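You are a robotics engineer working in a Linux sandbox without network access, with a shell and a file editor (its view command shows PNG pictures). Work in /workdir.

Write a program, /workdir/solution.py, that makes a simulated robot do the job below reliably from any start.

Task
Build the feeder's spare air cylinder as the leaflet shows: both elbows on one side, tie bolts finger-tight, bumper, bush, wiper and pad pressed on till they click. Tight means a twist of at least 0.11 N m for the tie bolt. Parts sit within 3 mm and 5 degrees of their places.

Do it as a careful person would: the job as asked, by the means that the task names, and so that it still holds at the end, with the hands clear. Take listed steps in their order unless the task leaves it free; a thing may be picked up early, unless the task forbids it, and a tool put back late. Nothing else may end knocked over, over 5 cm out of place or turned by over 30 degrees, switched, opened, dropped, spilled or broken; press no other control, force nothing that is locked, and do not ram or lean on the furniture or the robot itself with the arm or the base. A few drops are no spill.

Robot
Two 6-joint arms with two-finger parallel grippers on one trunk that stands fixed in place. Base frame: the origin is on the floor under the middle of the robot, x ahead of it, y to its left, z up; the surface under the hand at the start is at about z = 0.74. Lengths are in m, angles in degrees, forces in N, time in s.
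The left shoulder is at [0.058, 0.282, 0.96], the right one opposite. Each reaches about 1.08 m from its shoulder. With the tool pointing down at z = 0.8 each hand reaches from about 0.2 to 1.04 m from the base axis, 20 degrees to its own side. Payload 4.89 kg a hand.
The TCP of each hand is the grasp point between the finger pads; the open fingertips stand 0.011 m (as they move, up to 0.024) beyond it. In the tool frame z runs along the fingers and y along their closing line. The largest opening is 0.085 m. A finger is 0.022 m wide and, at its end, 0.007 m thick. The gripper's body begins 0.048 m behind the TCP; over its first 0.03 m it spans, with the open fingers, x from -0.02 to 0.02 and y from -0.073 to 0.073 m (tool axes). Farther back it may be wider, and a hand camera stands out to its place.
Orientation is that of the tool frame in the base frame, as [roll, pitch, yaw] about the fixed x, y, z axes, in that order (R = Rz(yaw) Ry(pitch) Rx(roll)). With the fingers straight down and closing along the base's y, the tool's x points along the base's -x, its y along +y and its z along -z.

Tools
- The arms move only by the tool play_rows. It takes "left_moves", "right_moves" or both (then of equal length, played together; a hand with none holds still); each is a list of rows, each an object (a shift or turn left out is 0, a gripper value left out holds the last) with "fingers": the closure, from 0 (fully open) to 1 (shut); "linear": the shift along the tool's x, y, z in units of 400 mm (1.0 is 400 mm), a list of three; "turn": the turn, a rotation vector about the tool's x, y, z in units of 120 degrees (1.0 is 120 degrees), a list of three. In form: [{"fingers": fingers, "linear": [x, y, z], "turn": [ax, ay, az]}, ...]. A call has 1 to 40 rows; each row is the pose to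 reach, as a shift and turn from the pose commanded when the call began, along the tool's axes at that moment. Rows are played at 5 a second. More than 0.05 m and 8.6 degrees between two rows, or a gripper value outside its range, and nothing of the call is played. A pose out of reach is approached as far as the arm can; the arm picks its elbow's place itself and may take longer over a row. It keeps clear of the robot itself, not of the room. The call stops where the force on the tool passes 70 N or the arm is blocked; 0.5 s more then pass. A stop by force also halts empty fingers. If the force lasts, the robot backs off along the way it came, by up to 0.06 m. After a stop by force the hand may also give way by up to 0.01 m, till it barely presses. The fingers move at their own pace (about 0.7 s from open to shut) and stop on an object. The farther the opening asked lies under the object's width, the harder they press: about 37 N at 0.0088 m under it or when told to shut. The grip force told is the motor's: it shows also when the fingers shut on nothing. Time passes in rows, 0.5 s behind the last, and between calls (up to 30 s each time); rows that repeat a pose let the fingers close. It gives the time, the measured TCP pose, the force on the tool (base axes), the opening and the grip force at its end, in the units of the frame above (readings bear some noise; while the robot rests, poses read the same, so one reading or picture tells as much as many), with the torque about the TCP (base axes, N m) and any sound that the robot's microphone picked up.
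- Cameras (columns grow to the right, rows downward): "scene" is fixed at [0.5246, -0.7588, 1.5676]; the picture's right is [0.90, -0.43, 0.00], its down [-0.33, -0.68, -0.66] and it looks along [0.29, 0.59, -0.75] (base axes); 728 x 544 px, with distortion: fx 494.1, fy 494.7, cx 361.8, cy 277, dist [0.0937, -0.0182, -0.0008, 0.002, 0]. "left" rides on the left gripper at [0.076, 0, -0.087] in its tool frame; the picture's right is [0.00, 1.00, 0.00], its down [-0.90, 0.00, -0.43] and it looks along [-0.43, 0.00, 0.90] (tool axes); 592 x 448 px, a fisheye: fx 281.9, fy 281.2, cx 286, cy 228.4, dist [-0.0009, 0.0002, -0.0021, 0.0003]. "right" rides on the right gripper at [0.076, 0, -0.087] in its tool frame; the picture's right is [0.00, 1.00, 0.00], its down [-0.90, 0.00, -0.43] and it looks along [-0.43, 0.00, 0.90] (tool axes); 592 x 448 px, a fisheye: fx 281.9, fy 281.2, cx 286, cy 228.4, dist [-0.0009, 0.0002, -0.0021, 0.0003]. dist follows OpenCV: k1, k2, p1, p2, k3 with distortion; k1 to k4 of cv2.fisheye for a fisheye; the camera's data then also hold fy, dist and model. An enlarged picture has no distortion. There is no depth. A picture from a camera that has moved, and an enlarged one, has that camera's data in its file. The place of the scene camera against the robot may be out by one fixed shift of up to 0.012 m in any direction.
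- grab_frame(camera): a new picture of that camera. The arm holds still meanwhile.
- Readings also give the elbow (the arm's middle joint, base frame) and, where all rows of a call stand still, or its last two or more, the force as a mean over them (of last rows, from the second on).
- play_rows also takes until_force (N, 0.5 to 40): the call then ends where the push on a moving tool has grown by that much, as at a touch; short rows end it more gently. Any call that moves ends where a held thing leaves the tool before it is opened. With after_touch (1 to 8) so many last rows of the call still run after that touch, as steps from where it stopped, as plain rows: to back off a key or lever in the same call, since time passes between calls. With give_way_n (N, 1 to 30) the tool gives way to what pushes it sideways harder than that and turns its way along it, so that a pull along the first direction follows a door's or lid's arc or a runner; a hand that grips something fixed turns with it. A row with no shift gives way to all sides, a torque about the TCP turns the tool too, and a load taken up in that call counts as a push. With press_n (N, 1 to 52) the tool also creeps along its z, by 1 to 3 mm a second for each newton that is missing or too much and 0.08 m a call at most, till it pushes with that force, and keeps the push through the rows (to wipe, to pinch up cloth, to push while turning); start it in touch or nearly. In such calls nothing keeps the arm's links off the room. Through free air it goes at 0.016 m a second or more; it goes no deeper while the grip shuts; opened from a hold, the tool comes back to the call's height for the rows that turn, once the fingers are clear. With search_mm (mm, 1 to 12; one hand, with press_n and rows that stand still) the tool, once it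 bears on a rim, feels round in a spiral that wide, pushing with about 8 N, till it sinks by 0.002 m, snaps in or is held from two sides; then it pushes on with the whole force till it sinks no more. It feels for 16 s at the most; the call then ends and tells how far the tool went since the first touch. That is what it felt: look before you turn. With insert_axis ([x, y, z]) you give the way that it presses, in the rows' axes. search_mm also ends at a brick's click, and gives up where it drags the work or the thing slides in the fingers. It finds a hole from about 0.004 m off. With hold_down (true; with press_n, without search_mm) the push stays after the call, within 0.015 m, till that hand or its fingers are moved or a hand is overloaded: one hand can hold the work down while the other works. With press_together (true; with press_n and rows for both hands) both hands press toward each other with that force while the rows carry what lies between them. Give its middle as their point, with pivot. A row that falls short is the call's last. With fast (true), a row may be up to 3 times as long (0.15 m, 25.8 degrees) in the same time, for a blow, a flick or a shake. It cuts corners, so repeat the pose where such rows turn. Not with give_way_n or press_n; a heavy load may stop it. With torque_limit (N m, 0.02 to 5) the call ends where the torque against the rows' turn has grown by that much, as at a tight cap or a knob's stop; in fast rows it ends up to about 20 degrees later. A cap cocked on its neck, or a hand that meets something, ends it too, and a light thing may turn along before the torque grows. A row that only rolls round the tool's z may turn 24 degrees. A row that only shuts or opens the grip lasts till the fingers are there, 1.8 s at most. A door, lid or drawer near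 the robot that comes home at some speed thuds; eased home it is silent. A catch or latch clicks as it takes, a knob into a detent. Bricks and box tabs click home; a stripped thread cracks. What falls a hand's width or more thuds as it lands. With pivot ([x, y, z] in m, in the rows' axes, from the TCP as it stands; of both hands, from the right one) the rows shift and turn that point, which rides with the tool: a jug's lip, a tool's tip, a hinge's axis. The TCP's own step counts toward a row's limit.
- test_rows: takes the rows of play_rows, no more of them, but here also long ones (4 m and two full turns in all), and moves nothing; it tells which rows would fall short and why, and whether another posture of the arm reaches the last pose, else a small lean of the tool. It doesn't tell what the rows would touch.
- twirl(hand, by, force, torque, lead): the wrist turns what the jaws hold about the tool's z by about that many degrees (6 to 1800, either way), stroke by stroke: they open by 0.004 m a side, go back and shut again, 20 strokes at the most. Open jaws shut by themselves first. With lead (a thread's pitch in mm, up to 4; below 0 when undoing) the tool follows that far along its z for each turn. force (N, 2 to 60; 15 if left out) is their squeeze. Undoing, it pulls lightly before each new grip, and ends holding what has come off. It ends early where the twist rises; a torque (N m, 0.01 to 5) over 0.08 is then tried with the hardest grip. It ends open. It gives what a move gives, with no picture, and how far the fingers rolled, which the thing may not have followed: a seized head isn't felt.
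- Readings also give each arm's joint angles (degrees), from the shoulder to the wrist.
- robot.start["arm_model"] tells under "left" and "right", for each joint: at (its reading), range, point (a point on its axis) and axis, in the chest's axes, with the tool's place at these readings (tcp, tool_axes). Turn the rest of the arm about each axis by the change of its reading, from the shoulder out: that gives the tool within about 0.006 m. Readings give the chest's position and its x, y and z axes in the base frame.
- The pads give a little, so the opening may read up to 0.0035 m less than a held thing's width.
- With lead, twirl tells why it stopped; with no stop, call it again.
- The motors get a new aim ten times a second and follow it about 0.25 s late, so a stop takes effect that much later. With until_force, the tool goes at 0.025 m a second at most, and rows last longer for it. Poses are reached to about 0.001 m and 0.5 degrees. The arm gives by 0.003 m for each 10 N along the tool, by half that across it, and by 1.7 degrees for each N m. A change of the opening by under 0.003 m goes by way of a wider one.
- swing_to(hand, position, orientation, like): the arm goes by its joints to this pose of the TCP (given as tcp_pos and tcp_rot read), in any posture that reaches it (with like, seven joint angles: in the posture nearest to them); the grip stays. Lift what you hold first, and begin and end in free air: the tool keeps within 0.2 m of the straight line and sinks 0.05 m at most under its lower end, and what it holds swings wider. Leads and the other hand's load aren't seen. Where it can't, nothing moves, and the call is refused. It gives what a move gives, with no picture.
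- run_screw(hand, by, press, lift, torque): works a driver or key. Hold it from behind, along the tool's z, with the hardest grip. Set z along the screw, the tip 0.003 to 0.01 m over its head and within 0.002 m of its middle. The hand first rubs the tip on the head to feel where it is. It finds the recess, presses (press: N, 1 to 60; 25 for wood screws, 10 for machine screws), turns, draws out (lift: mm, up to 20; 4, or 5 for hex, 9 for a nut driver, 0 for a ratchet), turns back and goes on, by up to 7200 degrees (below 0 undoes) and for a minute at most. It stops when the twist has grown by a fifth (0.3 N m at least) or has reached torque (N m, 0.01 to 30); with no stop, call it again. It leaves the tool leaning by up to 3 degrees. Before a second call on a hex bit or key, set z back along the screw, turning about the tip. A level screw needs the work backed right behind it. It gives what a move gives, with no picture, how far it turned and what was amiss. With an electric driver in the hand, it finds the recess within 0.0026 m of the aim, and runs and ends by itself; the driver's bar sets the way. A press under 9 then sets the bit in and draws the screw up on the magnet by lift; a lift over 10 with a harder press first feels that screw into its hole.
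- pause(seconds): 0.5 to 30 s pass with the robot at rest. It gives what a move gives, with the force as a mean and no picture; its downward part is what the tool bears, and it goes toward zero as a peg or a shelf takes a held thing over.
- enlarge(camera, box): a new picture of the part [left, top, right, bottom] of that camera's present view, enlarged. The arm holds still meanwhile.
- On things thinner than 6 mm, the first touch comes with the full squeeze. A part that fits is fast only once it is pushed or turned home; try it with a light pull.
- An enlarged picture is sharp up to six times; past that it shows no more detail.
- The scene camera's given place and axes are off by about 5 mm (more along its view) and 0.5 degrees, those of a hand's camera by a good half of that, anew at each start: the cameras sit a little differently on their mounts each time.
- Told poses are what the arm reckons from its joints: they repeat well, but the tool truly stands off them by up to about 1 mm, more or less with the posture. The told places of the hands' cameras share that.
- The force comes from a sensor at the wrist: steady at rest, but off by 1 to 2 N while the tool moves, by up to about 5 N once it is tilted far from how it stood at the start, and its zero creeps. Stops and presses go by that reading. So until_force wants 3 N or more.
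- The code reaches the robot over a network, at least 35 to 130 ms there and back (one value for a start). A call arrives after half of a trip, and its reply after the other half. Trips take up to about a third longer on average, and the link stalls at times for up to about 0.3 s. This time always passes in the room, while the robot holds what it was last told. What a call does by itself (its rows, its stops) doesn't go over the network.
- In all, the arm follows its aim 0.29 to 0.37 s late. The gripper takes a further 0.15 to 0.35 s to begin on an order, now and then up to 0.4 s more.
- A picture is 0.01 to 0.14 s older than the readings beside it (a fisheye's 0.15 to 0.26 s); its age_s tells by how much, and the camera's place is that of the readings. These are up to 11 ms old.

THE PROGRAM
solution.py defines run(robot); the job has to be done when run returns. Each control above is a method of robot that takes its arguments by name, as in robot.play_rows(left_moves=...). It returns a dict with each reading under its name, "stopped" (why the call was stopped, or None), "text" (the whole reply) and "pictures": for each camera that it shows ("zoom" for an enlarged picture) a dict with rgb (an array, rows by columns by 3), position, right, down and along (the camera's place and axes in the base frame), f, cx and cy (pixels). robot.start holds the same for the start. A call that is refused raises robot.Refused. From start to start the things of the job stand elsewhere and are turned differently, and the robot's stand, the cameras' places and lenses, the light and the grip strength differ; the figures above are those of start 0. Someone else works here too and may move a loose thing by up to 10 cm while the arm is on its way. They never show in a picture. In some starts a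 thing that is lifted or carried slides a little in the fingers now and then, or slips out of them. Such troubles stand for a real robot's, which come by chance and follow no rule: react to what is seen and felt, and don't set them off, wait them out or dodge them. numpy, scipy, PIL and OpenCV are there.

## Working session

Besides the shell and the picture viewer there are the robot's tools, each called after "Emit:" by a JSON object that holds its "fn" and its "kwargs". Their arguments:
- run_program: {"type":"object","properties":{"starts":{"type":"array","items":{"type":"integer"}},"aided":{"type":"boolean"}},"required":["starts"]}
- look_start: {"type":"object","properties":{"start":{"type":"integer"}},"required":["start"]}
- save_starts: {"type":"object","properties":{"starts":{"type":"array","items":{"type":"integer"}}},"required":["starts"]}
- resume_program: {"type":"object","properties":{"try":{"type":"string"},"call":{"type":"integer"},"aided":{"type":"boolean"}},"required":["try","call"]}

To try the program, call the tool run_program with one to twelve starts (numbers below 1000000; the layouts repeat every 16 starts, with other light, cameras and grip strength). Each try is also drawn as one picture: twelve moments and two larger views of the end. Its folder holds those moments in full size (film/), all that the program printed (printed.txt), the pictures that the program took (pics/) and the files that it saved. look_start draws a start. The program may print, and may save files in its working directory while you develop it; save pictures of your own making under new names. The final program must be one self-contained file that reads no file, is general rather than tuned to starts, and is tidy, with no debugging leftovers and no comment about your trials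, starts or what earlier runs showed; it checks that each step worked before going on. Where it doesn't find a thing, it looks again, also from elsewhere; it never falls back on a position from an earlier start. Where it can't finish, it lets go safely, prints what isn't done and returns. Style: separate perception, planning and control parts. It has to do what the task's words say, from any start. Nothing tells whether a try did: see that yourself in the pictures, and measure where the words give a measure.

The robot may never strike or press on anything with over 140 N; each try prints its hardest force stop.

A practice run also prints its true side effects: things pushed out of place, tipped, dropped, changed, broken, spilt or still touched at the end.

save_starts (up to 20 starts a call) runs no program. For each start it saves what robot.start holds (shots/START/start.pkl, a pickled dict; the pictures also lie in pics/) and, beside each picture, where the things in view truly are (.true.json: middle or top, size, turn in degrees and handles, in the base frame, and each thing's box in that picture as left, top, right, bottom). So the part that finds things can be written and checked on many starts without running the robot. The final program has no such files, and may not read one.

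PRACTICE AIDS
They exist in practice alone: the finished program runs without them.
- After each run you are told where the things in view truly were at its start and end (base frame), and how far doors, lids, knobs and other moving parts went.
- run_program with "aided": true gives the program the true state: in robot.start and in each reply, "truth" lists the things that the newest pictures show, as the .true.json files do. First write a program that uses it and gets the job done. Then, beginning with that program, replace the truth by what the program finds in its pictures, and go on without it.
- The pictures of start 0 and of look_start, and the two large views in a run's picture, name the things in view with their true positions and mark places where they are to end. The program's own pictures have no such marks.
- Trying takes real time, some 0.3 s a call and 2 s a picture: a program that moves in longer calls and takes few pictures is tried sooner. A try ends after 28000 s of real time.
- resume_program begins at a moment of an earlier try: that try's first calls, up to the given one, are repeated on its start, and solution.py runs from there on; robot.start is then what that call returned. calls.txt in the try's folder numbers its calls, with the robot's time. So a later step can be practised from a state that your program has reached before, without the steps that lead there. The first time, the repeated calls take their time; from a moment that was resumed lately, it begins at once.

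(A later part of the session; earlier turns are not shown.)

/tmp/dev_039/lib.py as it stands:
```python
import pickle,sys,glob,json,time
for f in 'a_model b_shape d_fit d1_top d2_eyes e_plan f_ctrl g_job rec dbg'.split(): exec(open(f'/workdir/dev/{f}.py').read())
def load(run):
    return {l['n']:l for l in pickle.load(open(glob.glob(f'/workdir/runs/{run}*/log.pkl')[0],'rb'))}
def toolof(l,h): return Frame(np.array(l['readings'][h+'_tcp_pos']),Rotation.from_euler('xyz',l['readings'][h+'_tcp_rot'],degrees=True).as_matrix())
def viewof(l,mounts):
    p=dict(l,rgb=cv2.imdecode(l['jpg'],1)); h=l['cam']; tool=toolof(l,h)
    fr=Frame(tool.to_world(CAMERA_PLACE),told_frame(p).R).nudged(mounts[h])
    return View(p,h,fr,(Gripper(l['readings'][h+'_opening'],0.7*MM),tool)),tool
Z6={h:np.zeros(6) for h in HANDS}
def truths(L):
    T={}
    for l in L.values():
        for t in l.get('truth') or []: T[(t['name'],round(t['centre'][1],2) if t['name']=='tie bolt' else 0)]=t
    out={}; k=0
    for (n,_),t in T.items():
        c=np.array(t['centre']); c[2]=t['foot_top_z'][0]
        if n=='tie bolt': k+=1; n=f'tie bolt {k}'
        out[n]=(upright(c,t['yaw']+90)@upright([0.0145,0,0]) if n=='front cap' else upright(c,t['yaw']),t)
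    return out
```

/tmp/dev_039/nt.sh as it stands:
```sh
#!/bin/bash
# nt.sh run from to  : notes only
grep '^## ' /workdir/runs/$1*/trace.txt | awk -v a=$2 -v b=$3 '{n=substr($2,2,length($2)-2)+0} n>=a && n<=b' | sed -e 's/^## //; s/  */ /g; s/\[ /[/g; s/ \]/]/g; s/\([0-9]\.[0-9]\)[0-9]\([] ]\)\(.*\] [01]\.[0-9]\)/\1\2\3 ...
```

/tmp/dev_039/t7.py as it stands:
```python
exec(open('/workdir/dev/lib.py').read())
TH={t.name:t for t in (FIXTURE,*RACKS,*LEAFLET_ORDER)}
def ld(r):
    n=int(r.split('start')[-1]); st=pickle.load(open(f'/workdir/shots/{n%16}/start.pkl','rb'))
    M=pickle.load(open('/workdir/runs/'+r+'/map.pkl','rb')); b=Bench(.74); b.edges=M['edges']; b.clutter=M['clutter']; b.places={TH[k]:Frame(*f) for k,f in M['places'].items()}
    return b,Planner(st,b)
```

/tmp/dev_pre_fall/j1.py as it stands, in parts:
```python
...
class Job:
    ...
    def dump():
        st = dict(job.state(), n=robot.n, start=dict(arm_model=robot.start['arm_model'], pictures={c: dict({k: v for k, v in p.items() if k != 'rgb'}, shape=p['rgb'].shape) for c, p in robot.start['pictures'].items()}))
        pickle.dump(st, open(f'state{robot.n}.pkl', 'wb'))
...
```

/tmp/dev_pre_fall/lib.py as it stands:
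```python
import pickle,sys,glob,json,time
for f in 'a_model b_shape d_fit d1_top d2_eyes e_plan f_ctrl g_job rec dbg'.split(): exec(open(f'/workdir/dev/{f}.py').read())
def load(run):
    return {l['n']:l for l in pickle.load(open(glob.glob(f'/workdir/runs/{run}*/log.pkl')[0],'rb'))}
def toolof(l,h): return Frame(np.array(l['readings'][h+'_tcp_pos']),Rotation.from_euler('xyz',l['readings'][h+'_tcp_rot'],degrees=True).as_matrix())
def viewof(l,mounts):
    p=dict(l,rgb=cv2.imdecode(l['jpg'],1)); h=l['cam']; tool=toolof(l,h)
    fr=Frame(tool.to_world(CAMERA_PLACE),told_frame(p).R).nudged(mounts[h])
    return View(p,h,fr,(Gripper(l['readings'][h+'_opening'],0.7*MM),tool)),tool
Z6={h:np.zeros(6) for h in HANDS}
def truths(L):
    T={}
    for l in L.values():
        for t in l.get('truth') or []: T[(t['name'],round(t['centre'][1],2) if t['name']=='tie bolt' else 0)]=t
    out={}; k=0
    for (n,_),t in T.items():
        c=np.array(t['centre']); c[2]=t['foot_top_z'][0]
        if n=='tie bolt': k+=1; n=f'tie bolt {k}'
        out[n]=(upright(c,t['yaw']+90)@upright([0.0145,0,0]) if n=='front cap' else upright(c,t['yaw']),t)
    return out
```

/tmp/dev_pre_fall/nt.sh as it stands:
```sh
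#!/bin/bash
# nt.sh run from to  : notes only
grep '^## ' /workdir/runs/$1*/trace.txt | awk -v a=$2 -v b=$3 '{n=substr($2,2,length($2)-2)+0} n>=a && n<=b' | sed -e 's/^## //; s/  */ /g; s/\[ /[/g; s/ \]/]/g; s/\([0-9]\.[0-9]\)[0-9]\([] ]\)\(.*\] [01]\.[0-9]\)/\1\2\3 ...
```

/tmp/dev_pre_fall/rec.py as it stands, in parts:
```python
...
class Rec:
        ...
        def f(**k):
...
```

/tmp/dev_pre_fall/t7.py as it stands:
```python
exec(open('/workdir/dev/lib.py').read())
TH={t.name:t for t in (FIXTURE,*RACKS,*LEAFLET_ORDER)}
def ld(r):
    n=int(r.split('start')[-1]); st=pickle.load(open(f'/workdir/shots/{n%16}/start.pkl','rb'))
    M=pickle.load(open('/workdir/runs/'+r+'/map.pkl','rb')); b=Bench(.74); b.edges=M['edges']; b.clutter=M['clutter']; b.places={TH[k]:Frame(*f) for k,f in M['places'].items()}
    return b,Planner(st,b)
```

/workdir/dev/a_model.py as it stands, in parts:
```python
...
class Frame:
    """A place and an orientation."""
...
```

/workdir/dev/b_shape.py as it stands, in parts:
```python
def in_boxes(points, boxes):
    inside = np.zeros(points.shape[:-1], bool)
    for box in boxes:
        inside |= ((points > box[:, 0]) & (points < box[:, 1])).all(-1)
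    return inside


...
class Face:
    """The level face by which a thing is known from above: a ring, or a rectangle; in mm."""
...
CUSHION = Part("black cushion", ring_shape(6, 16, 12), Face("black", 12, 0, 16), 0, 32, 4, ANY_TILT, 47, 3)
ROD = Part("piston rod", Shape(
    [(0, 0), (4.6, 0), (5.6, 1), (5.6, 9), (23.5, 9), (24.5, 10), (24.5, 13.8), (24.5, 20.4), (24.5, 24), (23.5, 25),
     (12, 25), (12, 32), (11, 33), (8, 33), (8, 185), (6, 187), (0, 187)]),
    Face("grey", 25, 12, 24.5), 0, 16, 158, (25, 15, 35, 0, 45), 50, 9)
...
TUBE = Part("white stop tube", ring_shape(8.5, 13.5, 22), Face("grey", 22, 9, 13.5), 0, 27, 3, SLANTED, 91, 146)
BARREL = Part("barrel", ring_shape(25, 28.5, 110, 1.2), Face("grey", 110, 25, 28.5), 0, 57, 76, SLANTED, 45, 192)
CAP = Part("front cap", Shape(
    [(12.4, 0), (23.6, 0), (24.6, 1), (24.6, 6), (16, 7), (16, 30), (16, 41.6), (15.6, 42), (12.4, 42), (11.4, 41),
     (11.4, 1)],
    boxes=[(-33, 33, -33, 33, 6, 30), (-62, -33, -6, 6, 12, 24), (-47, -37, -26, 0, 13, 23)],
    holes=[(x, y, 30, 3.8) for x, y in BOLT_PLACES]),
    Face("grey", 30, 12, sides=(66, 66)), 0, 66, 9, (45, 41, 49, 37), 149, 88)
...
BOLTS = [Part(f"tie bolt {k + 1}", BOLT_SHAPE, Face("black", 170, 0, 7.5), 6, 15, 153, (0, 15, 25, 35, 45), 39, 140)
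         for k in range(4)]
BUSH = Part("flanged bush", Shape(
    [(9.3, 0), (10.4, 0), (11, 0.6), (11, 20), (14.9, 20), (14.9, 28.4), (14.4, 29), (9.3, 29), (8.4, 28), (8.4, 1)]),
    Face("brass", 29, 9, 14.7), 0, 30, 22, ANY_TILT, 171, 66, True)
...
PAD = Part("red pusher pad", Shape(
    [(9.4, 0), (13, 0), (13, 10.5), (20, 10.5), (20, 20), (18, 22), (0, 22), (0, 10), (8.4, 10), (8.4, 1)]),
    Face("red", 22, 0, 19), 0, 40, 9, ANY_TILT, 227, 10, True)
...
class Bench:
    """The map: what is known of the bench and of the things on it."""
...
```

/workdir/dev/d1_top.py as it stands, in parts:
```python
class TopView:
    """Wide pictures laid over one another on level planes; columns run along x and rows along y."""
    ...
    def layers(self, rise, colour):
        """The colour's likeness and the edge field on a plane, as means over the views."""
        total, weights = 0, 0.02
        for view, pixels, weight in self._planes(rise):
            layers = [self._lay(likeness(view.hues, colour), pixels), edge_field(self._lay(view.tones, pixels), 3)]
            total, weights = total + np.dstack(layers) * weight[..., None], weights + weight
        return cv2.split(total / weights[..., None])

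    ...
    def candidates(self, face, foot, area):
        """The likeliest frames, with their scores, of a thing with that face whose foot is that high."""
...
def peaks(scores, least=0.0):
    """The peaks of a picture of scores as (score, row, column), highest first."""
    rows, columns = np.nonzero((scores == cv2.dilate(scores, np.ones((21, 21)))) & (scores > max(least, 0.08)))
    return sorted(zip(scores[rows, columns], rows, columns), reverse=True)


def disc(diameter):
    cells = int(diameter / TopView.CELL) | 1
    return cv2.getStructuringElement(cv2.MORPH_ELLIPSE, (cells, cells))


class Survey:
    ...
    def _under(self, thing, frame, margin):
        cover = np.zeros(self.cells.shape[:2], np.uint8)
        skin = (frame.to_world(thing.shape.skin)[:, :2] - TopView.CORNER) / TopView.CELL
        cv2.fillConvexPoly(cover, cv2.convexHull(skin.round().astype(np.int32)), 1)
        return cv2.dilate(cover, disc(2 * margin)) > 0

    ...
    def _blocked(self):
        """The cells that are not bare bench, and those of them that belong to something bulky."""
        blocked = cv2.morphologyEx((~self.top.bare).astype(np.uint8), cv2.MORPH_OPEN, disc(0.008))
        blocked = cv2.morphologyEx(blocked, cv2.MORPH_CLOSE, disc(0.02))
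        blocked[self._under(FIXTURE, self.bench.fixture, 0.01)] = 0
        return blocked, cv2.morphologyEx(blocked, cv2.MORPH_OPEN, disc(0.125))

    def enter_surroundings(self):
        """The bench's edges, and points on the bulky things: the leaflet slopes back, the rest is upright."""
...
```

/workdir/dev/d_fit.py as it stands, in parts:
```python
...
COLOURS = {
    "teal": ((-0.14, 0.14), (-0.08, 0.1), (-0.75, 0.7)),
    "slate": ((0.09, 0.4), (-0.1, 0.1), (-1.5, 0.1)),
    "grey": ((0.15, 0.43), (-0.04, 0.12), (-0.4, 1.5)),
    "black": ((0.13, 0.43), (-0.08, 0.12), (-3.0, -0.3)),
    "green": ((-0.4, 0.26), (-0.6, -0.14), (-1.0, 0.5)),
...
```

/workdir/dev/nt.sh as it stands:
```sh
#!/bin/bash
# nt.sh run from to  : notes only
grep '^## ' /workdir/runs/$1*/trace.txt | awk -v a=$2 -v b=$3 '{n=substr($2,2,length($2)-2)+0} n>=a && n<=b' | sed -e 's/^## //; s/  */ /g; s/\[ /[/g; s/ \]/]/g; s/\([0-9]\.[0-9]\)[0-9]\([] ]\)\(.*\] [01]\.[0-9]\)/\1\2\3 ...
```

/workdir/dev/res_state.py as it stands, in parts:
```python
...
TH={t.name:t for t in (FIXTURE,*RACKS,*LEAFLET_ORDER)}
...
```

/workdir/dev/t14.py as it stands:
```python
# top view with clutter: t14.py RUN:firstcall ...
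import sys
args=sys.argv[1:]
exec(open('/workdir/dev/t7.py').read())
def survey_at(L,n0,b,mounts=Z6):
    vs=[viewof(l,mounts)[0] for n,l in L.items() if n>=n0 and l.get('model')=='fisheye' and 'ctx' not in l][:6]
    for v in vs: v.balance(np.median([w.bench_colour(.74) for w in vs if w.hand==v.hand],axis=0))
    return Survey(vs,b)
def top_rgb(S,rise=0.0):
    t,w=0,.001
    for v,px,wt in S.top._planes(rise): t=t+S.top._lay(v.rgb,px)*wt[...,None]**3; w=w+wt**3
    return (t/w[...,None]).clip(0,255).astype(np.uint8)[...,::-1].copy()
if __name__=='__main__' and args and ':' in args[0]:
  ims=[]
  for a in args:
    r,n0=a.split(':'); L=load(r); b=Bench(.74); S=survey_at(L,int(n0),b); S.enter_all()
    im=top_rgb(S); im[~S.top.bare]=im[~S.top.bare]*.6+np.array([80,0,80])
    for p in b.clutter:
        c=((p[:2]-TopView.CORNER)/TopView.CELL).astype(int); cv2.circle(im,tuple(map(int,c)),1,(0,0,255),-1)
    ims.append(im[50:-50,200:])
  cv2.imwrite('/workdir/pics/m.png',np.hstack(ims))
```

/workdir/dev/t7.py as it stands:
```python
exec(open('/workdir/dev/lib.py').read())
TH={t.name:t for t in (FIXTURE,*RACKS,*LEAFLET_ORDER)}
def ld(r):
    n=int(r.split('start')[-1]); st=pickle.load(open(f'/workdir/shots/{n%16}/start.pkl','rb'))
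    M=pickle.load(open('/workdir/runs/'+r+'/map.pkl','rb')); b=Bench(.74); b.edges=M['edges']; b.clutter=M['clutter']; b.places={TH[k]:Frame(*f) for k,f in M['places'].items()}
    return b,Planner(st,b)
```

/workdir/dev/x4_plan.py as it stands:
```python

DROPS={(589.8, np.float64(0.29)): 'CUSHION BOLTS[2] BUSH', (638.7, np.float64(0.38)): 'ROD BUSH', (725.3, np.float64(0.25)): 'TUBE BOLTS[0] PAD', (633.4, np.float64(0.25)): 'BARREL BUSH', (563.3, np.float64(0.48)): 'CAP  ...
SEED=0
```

View /workdir/pics/m.png

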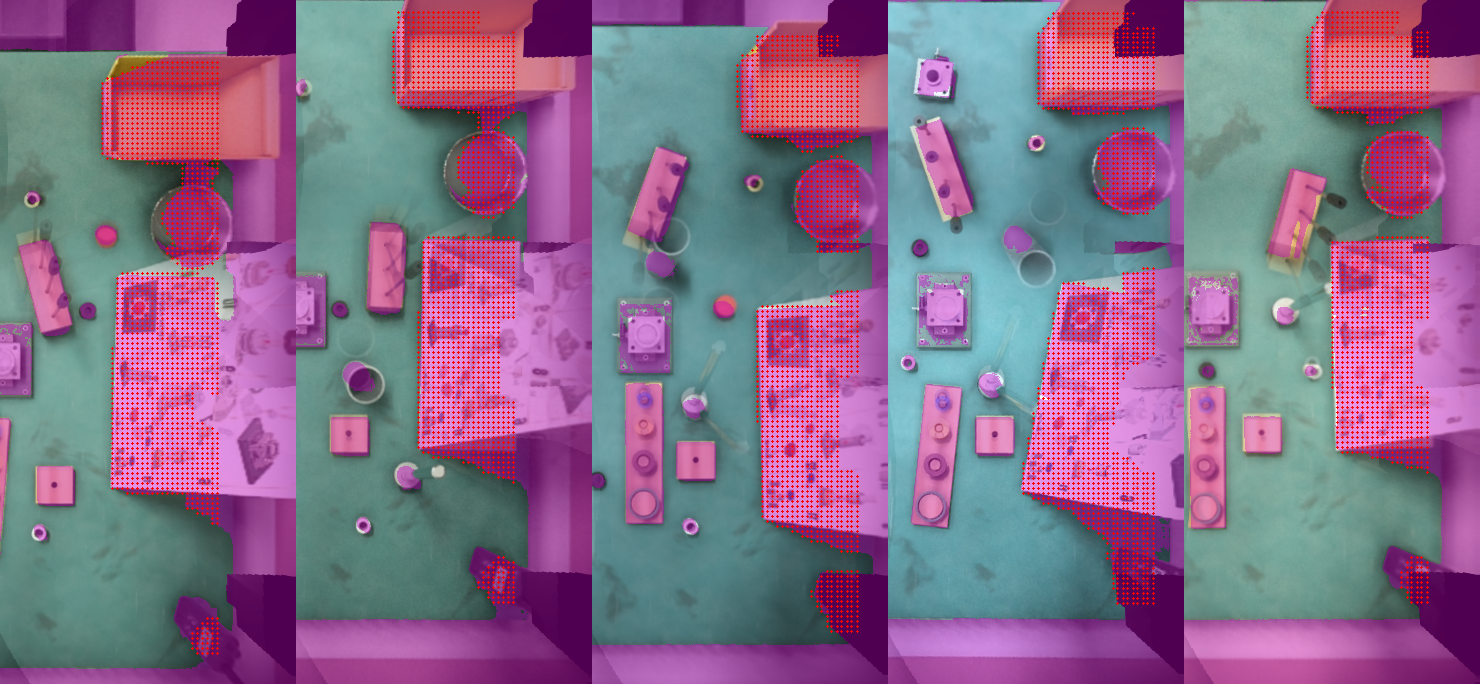

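```bash
cd /workdir; N() { dev/nt.sh "$@" | sed -e 's/np.int64//g; s/np.float64//g'; }; N 041_start22 420 610 150 | grep -v 'peck\|hole'; echo; N 041_start24 430 715 170 | grep -v 'peck\|hole\|hand \['; cat dev/t9.py
```

```text
[438] EXAMINE tie bolt 4 [0.724, 0.02, 0.747] None ([0.896, -0.131, 0.746], 88)
[457] EXAMINE tie bolt 4 [0.732, -0.126, 0.747] None ([0.896, -0.131, 0.746], 88)
[472] EXAMINE tie bolt 4 [0.888, -0.142, 0.747] None ([0.896, -0.131, 0.746], 88)
[490] EXAMINE tie bolt 4 [0.666, -0.152, 0.747] None ([0.896, -0.131, 0.746], 88)
[494] EXAMINE tie bolt 4 [1.108, 0.456, 0.747] None ([0.896, -0.131, 0.746], 88)
[513] EXAMINE tie bolt 4 [0.792, -0.034, 0.747] None ([0.896, -0.131, 0.746], 88)
[516] placed d=[-0.2 0.72 -0.54] r=[0.09 1.42 0.] 0.39 clicks 0
[519] placed d=[-0.5 2.74 5.31] r=[0.47 -1.79 -0.01] 0.0 clicks 0
[519] PRINT Trying again: the tie bolt 4 was not found.
[539] survey missing ['tie bolt 4'] changed []
[558] EXAMINE tie bolt 4 [0.708, 0.02, 0.747] None ([0.896, -0.131, 0.746], 88)
[577] EXAMINE tie bolt 4 [0.676, -0.128, 0.747] None ([0.896, -0.131, 0.746], 88)
[578] EXAMINE tie bolt 4 [1.064, 0.544, 0.747] None ([0.896, -0.131, 0.746], 88)
[578] EXAMINE tie bolt 4 [1.112, 0.56, 0.747] None ([0.896, -0.131, 0.746], 88)
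[596] EXAMINE tie bolt 4 [0.724, -0.032, 0.747] None ([0.896, -0.131, 0.746], 88)
[597] EXAMINE tie bolt 4 [1.114, 0.46, 0.747] None ([0.896, -0.131, 0.746], 88)
[600] placed d=[-2.3 0.95 1.56] r=[0.08 1.27 -0.] 0.4 clicks 0
[603] placed d=[-1.9 1.83 5.67] r=[0.15 -1.37 0.02] 0.0 clicks 0
[603] PRINT Trying again: the tie bolt 4 was not found.

[430] DROP tie bolt 2 [0.77 -0.16 1.2]
[430] PRINT Trying again: the tie bolt 2 was dropped by the harness.
[453] survey missing ['tie bolt 4'] changed [('tie bolt 2', [0.833, -0.249, 0.746]), ('tie bolt 3', [0.838, -0.294, 0.746])]
[457] seen tie bolt 2 r [-0. -1. 1.] d=[2.2 0.53 0.] r=[0.02 -0.42 0.] 0.92
[474] placed d=[0.0 -0.43 -0.8] r=[-0.05 0.1 0.] 0.89 clicks 0
[481] seen tie bolt 3 r [-0. -1. 1.] d=[2.4 0.86 0.] r=[0.15 -0.53 0.] 0.91
[485] PRINT Trying again: the tie bolt 3 left the fingers.
[507] survey missing [] changed [('tie bolt 3', [0.832, -0.253, 0.746]), ('tie bolt 4', [0.837, -0.293, 0.746])]
[511] seen tie bolt 3 r [-30. 0. 2.] d=[0.8 0.41 0.21] r=[22.01 -0.96 -0.68] 0.07
[511] PRINT Trying again: the tie bolt 3 is not where it was.
[532] survey missing ['tie bolt 4'] changed [('tie bolt 3', [0.838, -0.292, 0.746])]
[536] seen tie bolt 3 r [0. -2. 2.] d=[1.1 0.05 -0.] r=[-0.16 -0.16 -0.] 0.95
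[553] placed d=[-0.0 -0.06 0.39] r=[0.07 -0.01 0.] 0.9 clicks 0
[574] survey missing ['tie bolt 4'] changed []
[593] EXAMINE tie bolt 4 [0.708, 0.074, 0.747] None ([0.716, -0.196, 0.761], 78)
[612] EXAMINE tie bolt 4 [1.094, -0.296, 0.747] None ([0.716, -0.196, 0.761], 78)
[631] EXAMINE tie bolt 4 [0.724, 0.014, 0.747] None ([0.716, -0.196, 0.761], 78)
[650] EXAMINE tie bolt 4 [0.786, -0.204, 0.747] None ([0.716, -0.196, 0.761], 78)
[651] EXAMINE tie bolt 4 [1.074, 0.548, 0.747] None ([0.716, -0.196, 0.761], 78)
[669] EXAMINE tie bolt 4 [0.652, -0.2, 0.747] None ([0.716, -0.196, 0.761], 78)
[672] placed d=[0.3 0.85 2.64] r=[-0.13 -0.03 0.] 0.36 clicks 0
[675] placed d=[-0.6 2.09 5.65] r=[0.02 -1.5 -0.] 0.0 clicks 0
[675] PRINT Trying again: the tie bolt 4 was not found.
[695] survey missing ['tie bolt 4'] changed []
[713] EXAMINE tie bolt 4 [0.652, -0.2, 0.747] mid=[0.716, -0.196, 0.76] lean=77 head=172 ([0.716, -0.196, 0.761], 78)
exec(open('/workdir/dev/lib.py').read())
TH={t.name:t for t in (FIXTURE,*RACKS,*LEAFLET_ORDER)}
def ctx(L,n):
    l=L[n]; c=l['ctx']; v,tool=viewof(l,c['mounts'])
    b=Bench(.74); b.places={TH[k]:Frame(*f) for k,f in c['places'].items()}; b.fitted=[TH[k] for k in c['fitted']]
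    key=(id(L),l['cam'])
    if key not in ctx.t: ctx.t[key]=np.median([viewof(x,c['mounts'])[0].bench_colour(.74) for x in [x for x in L.values() if x.get('model')=='fisheye' and x['cam']==l['cam']][:6]],axis=0)
    v.balance(ctx.t[key]); return v,b,TH.get(c['part']),tool
ctx.t={}
def true_of(l,name):
    t=[t for t in l['truth'] if t['name'] in name]
    if not t: return None
    t=t[0]; c=np.array(t['centre']); c[2]=t['foot_top_z'][0]
    return upright(c,t['yaw']+90)@upright([0.0145,0,0]) if name=='front cap' else upright(c,t['yaw'])
```

```bash
cd /workdir; export OMP_NUM_THREADS=1; cat > dev/f7.py <<'EOF'
# shaft detector data: cache layers
import sys
A=sys.argv[1:]; sys.argv=sys.argv[:1]
exec(open('/workdir/dev/t14.py').read())
CASES=[(r.split('/')[-1],None) for r in sorted(glob.glob('/workdir/runs/040_*'))]+[('041_start16',496),('041_start18',489),('041_start21',367),('041_start22',438),('041_start22',558),('041_start23',443),('041_start24',593)]
for r,n in CASES[int(A[0])::2]:
    L=load(r); ns=[k for k,l in L.items() if l.get('model')=='fisheye' and 'ctx' not in l and (n is None or k<n)][-6:]
    mounts=[l for l in L.values() if 'ctx' in l][-1]['ctx']['mounts']
    b=Bench(.74); M=pickle.load(open(f'/workdir/runs/{r}/map.pkl','rb')); b.edges=M['edges']
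    c=[l for k,l in L.items() if 'ctx' in l and k>ns[-1]] or [l for l in L.values() if 'ctx' in l][-1:]
    b.places={TH[k]:Frame(*f) for k,f in c[0]['ctx']['places'].items()}; b.fitted={TH[k] for k in c[0]['ctx']['fitted']}
    S0=survey_at(L,0,b,mounts); S=survey_at(L,ns[0],b,mounts)
    T={(round(t['centre'][0],2),round(t['centre'][1],2)):t for k in ns for t in L[k]['truth'] if t['name']=='tie bolt' and t['tilt']>20}
    area=in_boxes(S.cells[...,:2],[b.edges+[0.015,-0.015]])
    out=[]
    for face in (Face('grey',5,sides=(144,6)),Face('steel',5,sides=(144,6))):
        COLOURS['steel']=((0.13,0.5),(-0.1,0.14),(-2,1.5))
        C=S.top.candidates(face,0,area*cv2.blur(S0.top.bare*1.0,(9,9)))
        out.append(' '.join(f"{s:.2f}{'*' if any(np.linalg.norm((f.p-t['centre'])[:2])<.035 for t in T.values()) else ''}" for s,f in C))
    print(r,[(t['tilt'],t['centre'][2]) for t in T.values()],' | '.join(out),flush=True)
EOF
(python3 dev/f7.py 0 > /tmp/o1 2>&1 &  python3 dev/f7.py 1 > /tmp/o2 2>&1; wait); cat /tmp/o1 /tmp/o2
```

```text
040_start16 [(88, 0.746), (88, 0.745)] 0.36* 0.26* 0.19* 0.16 | 0.42* 0.34* 0.29* 0.22
040_start18 [] 0.36 0.22 0.20 0.20 | 0.40 0.29 0.20 0.20
040_start20 [(90, 0.755)] 0.21 0.19 0.18 0.16 | 0.21 0.20 0.19* 0.17*
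040_start22 [(94, 0.753), (88, 0.746)] 0.30 0.28* 0.25* | 0.35* 0.33* 0.32
040_start24 [(88, 0.746), (88, 0.746)] 0.42* 0.32* 0.25 0.19 | 0.46* 0.40* 0.26 0.21
040_start26 [(96, 0.757), (99, 0.771)] 0.21 0.20 0.20 0.20 | 0.22* 0.22 0.21 0.21
041_start16 [(108, 0.773)] 0.20 0.15 0.13 0.13 | 0.25 0.18 0.17 0.15
041_start21 [(88, 0.745)] 0.17 0.17 0.16 0.15 | 0.21* 0.18 0.18 0.18
041_start22 [(88, 0.746)] 0.30* 0.18 0.13 | 0.33* 0.19 0.13
041_start24 [(78, 0.761)] 0.24 0.21 0.16 0.12* | 0.25 0.21 0.16 0.15*
040_start17 [(88, 0.746), (88, 0.746)] 0.47* 0.36* 0.21 0.21 | 0.52* 0.41* 0.22 0.22
040_start19 [(88, 0.746), (107, 0.772)] 0.40* 0.25 0.23 0.19 | 0.44* 0.25 0.25 0.20
040_start21 [(89, 0.756), (93, 0.752)] 0.18* 0.17 0.16 0.16 | 0.28* 0.20* 0.18 0.18
040_start23 [(88, 0.746), (88, 0.746)] 0.40* 0.30 0.22 0.22 | 0.45* 0.30 0.29 0.22
040_start25 [(23, 0.819)] 0.37 0.21 0.21 0.21 | 0.36 0.23 0.22 0.21
040_start31 [(88, 0.746), (77, 0.761)] 0.41* 0.36* 0.26 0.23 | 0.43* 0.43* 0.32* 0.27
041_start18 [(88, 0.746)] 0.27* 0.23 0.23 0.16 | 0.33* 0.24 0.23 0.17
041_start22 [(88, 0.746)] 0.30* 0.21 0.19 0.13 | 0.35* 0.23 0.19
041_start23 [(88, 0.746)] 0.29 0.29 0.23 0.18 | 0.31 0.31 0.24 0.20
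```

```bash
cd /workdir; export OMP_NUM_THREADS=1; cat > dev/f8.py <<'EOF'
# cache layers for hint ranking
import sys
A=sys.argv[1:]; sys.argv=sys.argv[:1]
exec(open('/workdir/dev/t14.py').read())
CASES=[(r.split('/')[-1],None) for r in sorted(glob.glob('/workdir/runs/040_*'))]+[('041_start16',496),('041_start18',489),('041_start21',367),('041_start22',438),('041_start22',558),('041_start23',443),('041_start24',593),('041_start17',164),('041_start24',168),('041_start25',250),('041_start27',277),('041_start19',257)]
for r,n in CASES[int(A[0])::2]:
    L=load(r); ns=[k for k,l in L.items() if l.get('model')=='fisheye' and 'ctx' not in l and (n is None or k<n)][-6:]
    mounts=[l for l in L.values() if 'ctx' in l][-1]['ctx']['mounts']
    b=Bench(.74)
    c=[l for k,l in L.items() if 'ctx' in l and k>ns[-1]] or [l for l in L.values() if 'ctx' in l][-1:]
    b.places={TH[k]:Frame(*f) for k,f in c[0]['ctx']['places'].items()}; b.fitted={TH[k] for k in c[0]['ctx']['fitted']}
    S0=survey_at(L,0,b,mounts); S=survey_at(L,ns[0],b,mounts); S.enter_surroundings()
    T0={t['name']:t for k in sorted(L)[:6] for t in L[k]['truth']}
    T={(t['name'],round(t['centre'][0],2),round(t['centre'][1],2)):t for k in ns for t in L[k]['truth']}
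    for part in (CUSHION,ROD,TUBE,BARREL,CAP,BOLTS[3],BUSH,PAD):
        ts=[t for t in T.values() if t['name'] in part.name and 20<t['tilt']<(160 if part.shape.reversible and part is not CUSHION else 181) and t['centre'][2]>.7]
        if not ts: continue
        lay=[np.array(s.top.layers(part.shape.radius,part.face.colour),np.float16) for s in (S,S0)]
        mask=in_boxes(S.cells[...,:2],[b.edges+[0.015,-0.015]])
        for thing,frame in b.places.items():
            if isinstance(thing,Part) and thing is not part and not (thing in BOLTS and thing not in b.fitted and frame.lean>20): mask[S._under(thing,frame,0.012 if thing in b.fitted else 0.002)]=0
        pickle.dump(dict(r=r,part=part.name,ts=ts,lay=lay,mask=mask,bare=S0.top.bare,bare1=S.top.bare,bulky=S0._blocked()[1],others=[t for t in T.values() if t not in ts and (t['tilt']>20 or t['name'] not in T0 or np.linalg.norm(np.subtract(t['centre'],T0[t['name']]['centre']))>.01) and t['name']!='tie bolt' and n is None]+[t for t in T.values() if t['name']=='tie bolt' and t['tilt']>20 and t not in ts]),open(f'/tmp/hint_{r}_{n}_{part.name.split()[-1]}.pkl','wb'))
EOF
(python3 dev/f8.py 0 > /tmp/o1 2>&1 &  python3 dev/f8.py 1 > /tmp/o2 2>&1; wait); cat /tmp/o1 /tmp/o2; ls /tmp/hint_* | wc -l
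cat > dev/f9.py <<'EOF'
exec(open('/workdir/dev/t7.py').read())
G=lambda a,s: cv2.GaussianBlur(a,(0,0),s)
def variants(D,part):
    blur=0.4*part.shape.bulk/TopView.CELL; (c1,x1,y1),(c0,x0,y0)=[l.astype(np.float32) for l in D['lay']]
    w=(0.6+0.4*cv2.blur(D['bare']*1.0,(9,9)))*D['mask']; nb=1-D['bulky']
    base=G(c1,blur)-cv2.dilate(G(c0,blur),disc(0.01))
    e1,e0=(G(np.hypot(x,y),2*blur) for x,y in ((x1,y1),(x0,y0)))
    ed=G(np.maximum(np.hypot(x1,y1)-cv2.dilate(np.hypot(x0,y0),disc(0.006)),0),2*blur)
    yield 'cur',base*w
    yield 'nb',base*w*nb
    yield 'dog',(base-G(np.maximum(base,0),3*blur))*w*nb
    yield 'e1',base*w*nb*e1*4
    yield 'de',np.maximum(base,0)*w*nb*np.maximum(e1-e0,0)*8
    yield 'ed',np.maximum(base,0)*w*nb*ed*10
    yield 'sq ed',np.sqrt(np.maximum(base,0)*ed)*D['mask']*nb
from collections import defaultdict
R=defaultdict(lambda:defaultdict(list))
def hit(p,t):
    d=np.linalg.norm(p-t['centre'][:2]); s=np.sin(np.radians(t['tilt']))
    return abs(d-.074*s)<.02 if t['name'] in('tie bolt','piston rod') else d<.04
for f in sorted(glob.glob('/tmp/hint_*')):
    D=pickle.load(open(f,'rb')); part=TH[D['part']]
    for name,s in variants(D,part):
        P=[TopView.CORNER+TopView.CELL*np.array([c,r]) for _,r,c in peaks(s.astype(np.float32))]
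        for t in D['ts']:
            Q=[p for p in P if hit(p,t) or not any(np.linalg.norm(p-o['centre'][:2])<(.09 if o['name'] in('tie bolt','piston rod') else .05) for o in D['others']+[u for u in D['ts'] if u is not t])]
            k=next((i for i,p in enumerate(Q) if hit(p,t)),None)
            R[name][part.name.split()[-1]].append('x' if k is None or k>9 else str(k))
for n,v in R.items(): print(n.ljust(6),' '.join(k+':'+''.join(x) for k,x in v.items()))
EOF
python3 dev/f9.py
```

```text
54
cur    4:000000000000000x00020007x03 barrel:000000 bush:000000000 pad:00000 tube:4000 cushion:0000 rod:0000000 cap:0
nb     4:000000000000000x00010007x02 barrel:000000 bush:000000000 pad:00000 tube:3000 cushion:0000 rod:0000000 cap:0
dog    4:000000000000000400010004x02 barrel:000000 bush:000000000 pad:00000 tube:3000 cushion:0000 rod:0000000 cap:0
e1     4:000000000000000300010004902 barrel:000000 bush:000000000 pad:00000 tube:2000 cushion:0000 rod:000x00x cap:0
de     4:000000000000000x000x0002x01 barrel:000000 bush:000000000 pad:00000 tube:2000 cushion:1001 rod:001x00x cap:0
ed     4:000000000000000x000x0003x00 barrel:000000 bush:000000000 pad:00000 tube:1000 cushion:1001 rod:001x00x cap:0
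sq ed  4:000000000000000x00030003x00 barrel:000000 bush:000000000 pad:00000 tube:2000 cushion:1001 rod:000x00x cap:0
```

```bash
cd /workdir; ls; ls dev; wc -l dev/*.py | tail -60; cat dev/mk.sh
```

```text
__pycache__
dev
pics
runs
shots
solution.py
start0
a_model.py
b_shape.py
base.py
cam.py
crop.py
d1_top.py
d2_eyes.py
d_fit.py
dbg.py
e1.py
e2.py
e3.py
e_plan.py
ed.py
f1.py
f2.py
f3.py
f4.py
f5.py
f6.py
f7.py
f8.py
f9.py
f_ctrl.py
fl.py
g.py
g_job.py
j1.py
lay.py
lib.py
m1.py
m2.py
m3.py
mc.py
mk.sh
mkres.py
mkx.py
mont.py
nt.sh
old
rec.py
res_state.py
show.py
solution_dev_last.py
spy.py
t1.py
t10.py
t11.py
t12.py
t13.py
t14.py
t2.py
t3.py
t4.py
t5.py
t6.py
t7.py
t8.py
t9.py
tr.sh
x0.py
x1.py
x2.py
x3.py
x4.py
x4_plan.py
x5.py
     9 dev/crop.py
   204 dev/d1_top.py
   129 dev/d2_eyes.py
   344 dev/d_fit.py
    34 dev/dbg.py
    15 dev/e1.py
    27 dev/e2.py
    31 dev/e3.py
   455 dev/e_plan.py
     6 dev/ed.py
    11 dev/f1.py
    17 dev/f2.py
    23 dev/f3.py
    22 dev/f4.py
    24 dev/f5.py
    25 dev/f6.py
    20 dev/f7.py
    22 dev/f8.py
    29 dev/f9.py
   316 dev/f_ctrl.py
    25 dev/fl.py
    12 dev/g.py
   352 dev/g_job.py
   146 dev/j1.py
    15 dev/lay.py
    20 dev/lib.py
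     5 dev/m1.py
    27 dev/m2.py
    10 dev/m3.py
    19 dev/mc.py
    26 dev/mkres.py
     6 dev/mkx.py
     7 dev/mont.py
    33 dev/rec.py
    14 dev/res_state.py
    12 dev/show.py
  1976 dev/solution_dev_last.py
    53 dev/spy.py
    29 dev/t1.py
    13 dev/t10.py
    30 dev/t11.py
    11 dev/t12.py
    10 dev/t13.py
    21 dev/t14.py
    23 dev/t2.py
    24 dev/t3.py
    26 dev/t4.py
    22 dev/t5.py
    25 dev/t6.py
     6 dev/t7.py
     7 dev/t8.py
    14 dev/t9.py
    29 dev/x0.py
     8 dev/x1.py
     3 dev/x2.py
    49 dev/x3.py
    42 dev/x4.py
     4 dev/x4_plan.py
    30 dev/x5.py
  5409 total
#!/bin/bash
# mk.sh [dev files...]
cd /workdir/dev
cat a_model.py b_shape.py d_fit.py d1_top.py d2_eyes.py e_plan.py f_ctrl.py g_job.py "$@" > ../solution.py
python3 -m py_compile ../solution.py; python3 -m pyflakes ../solution.py 2>/dev/null | head
```

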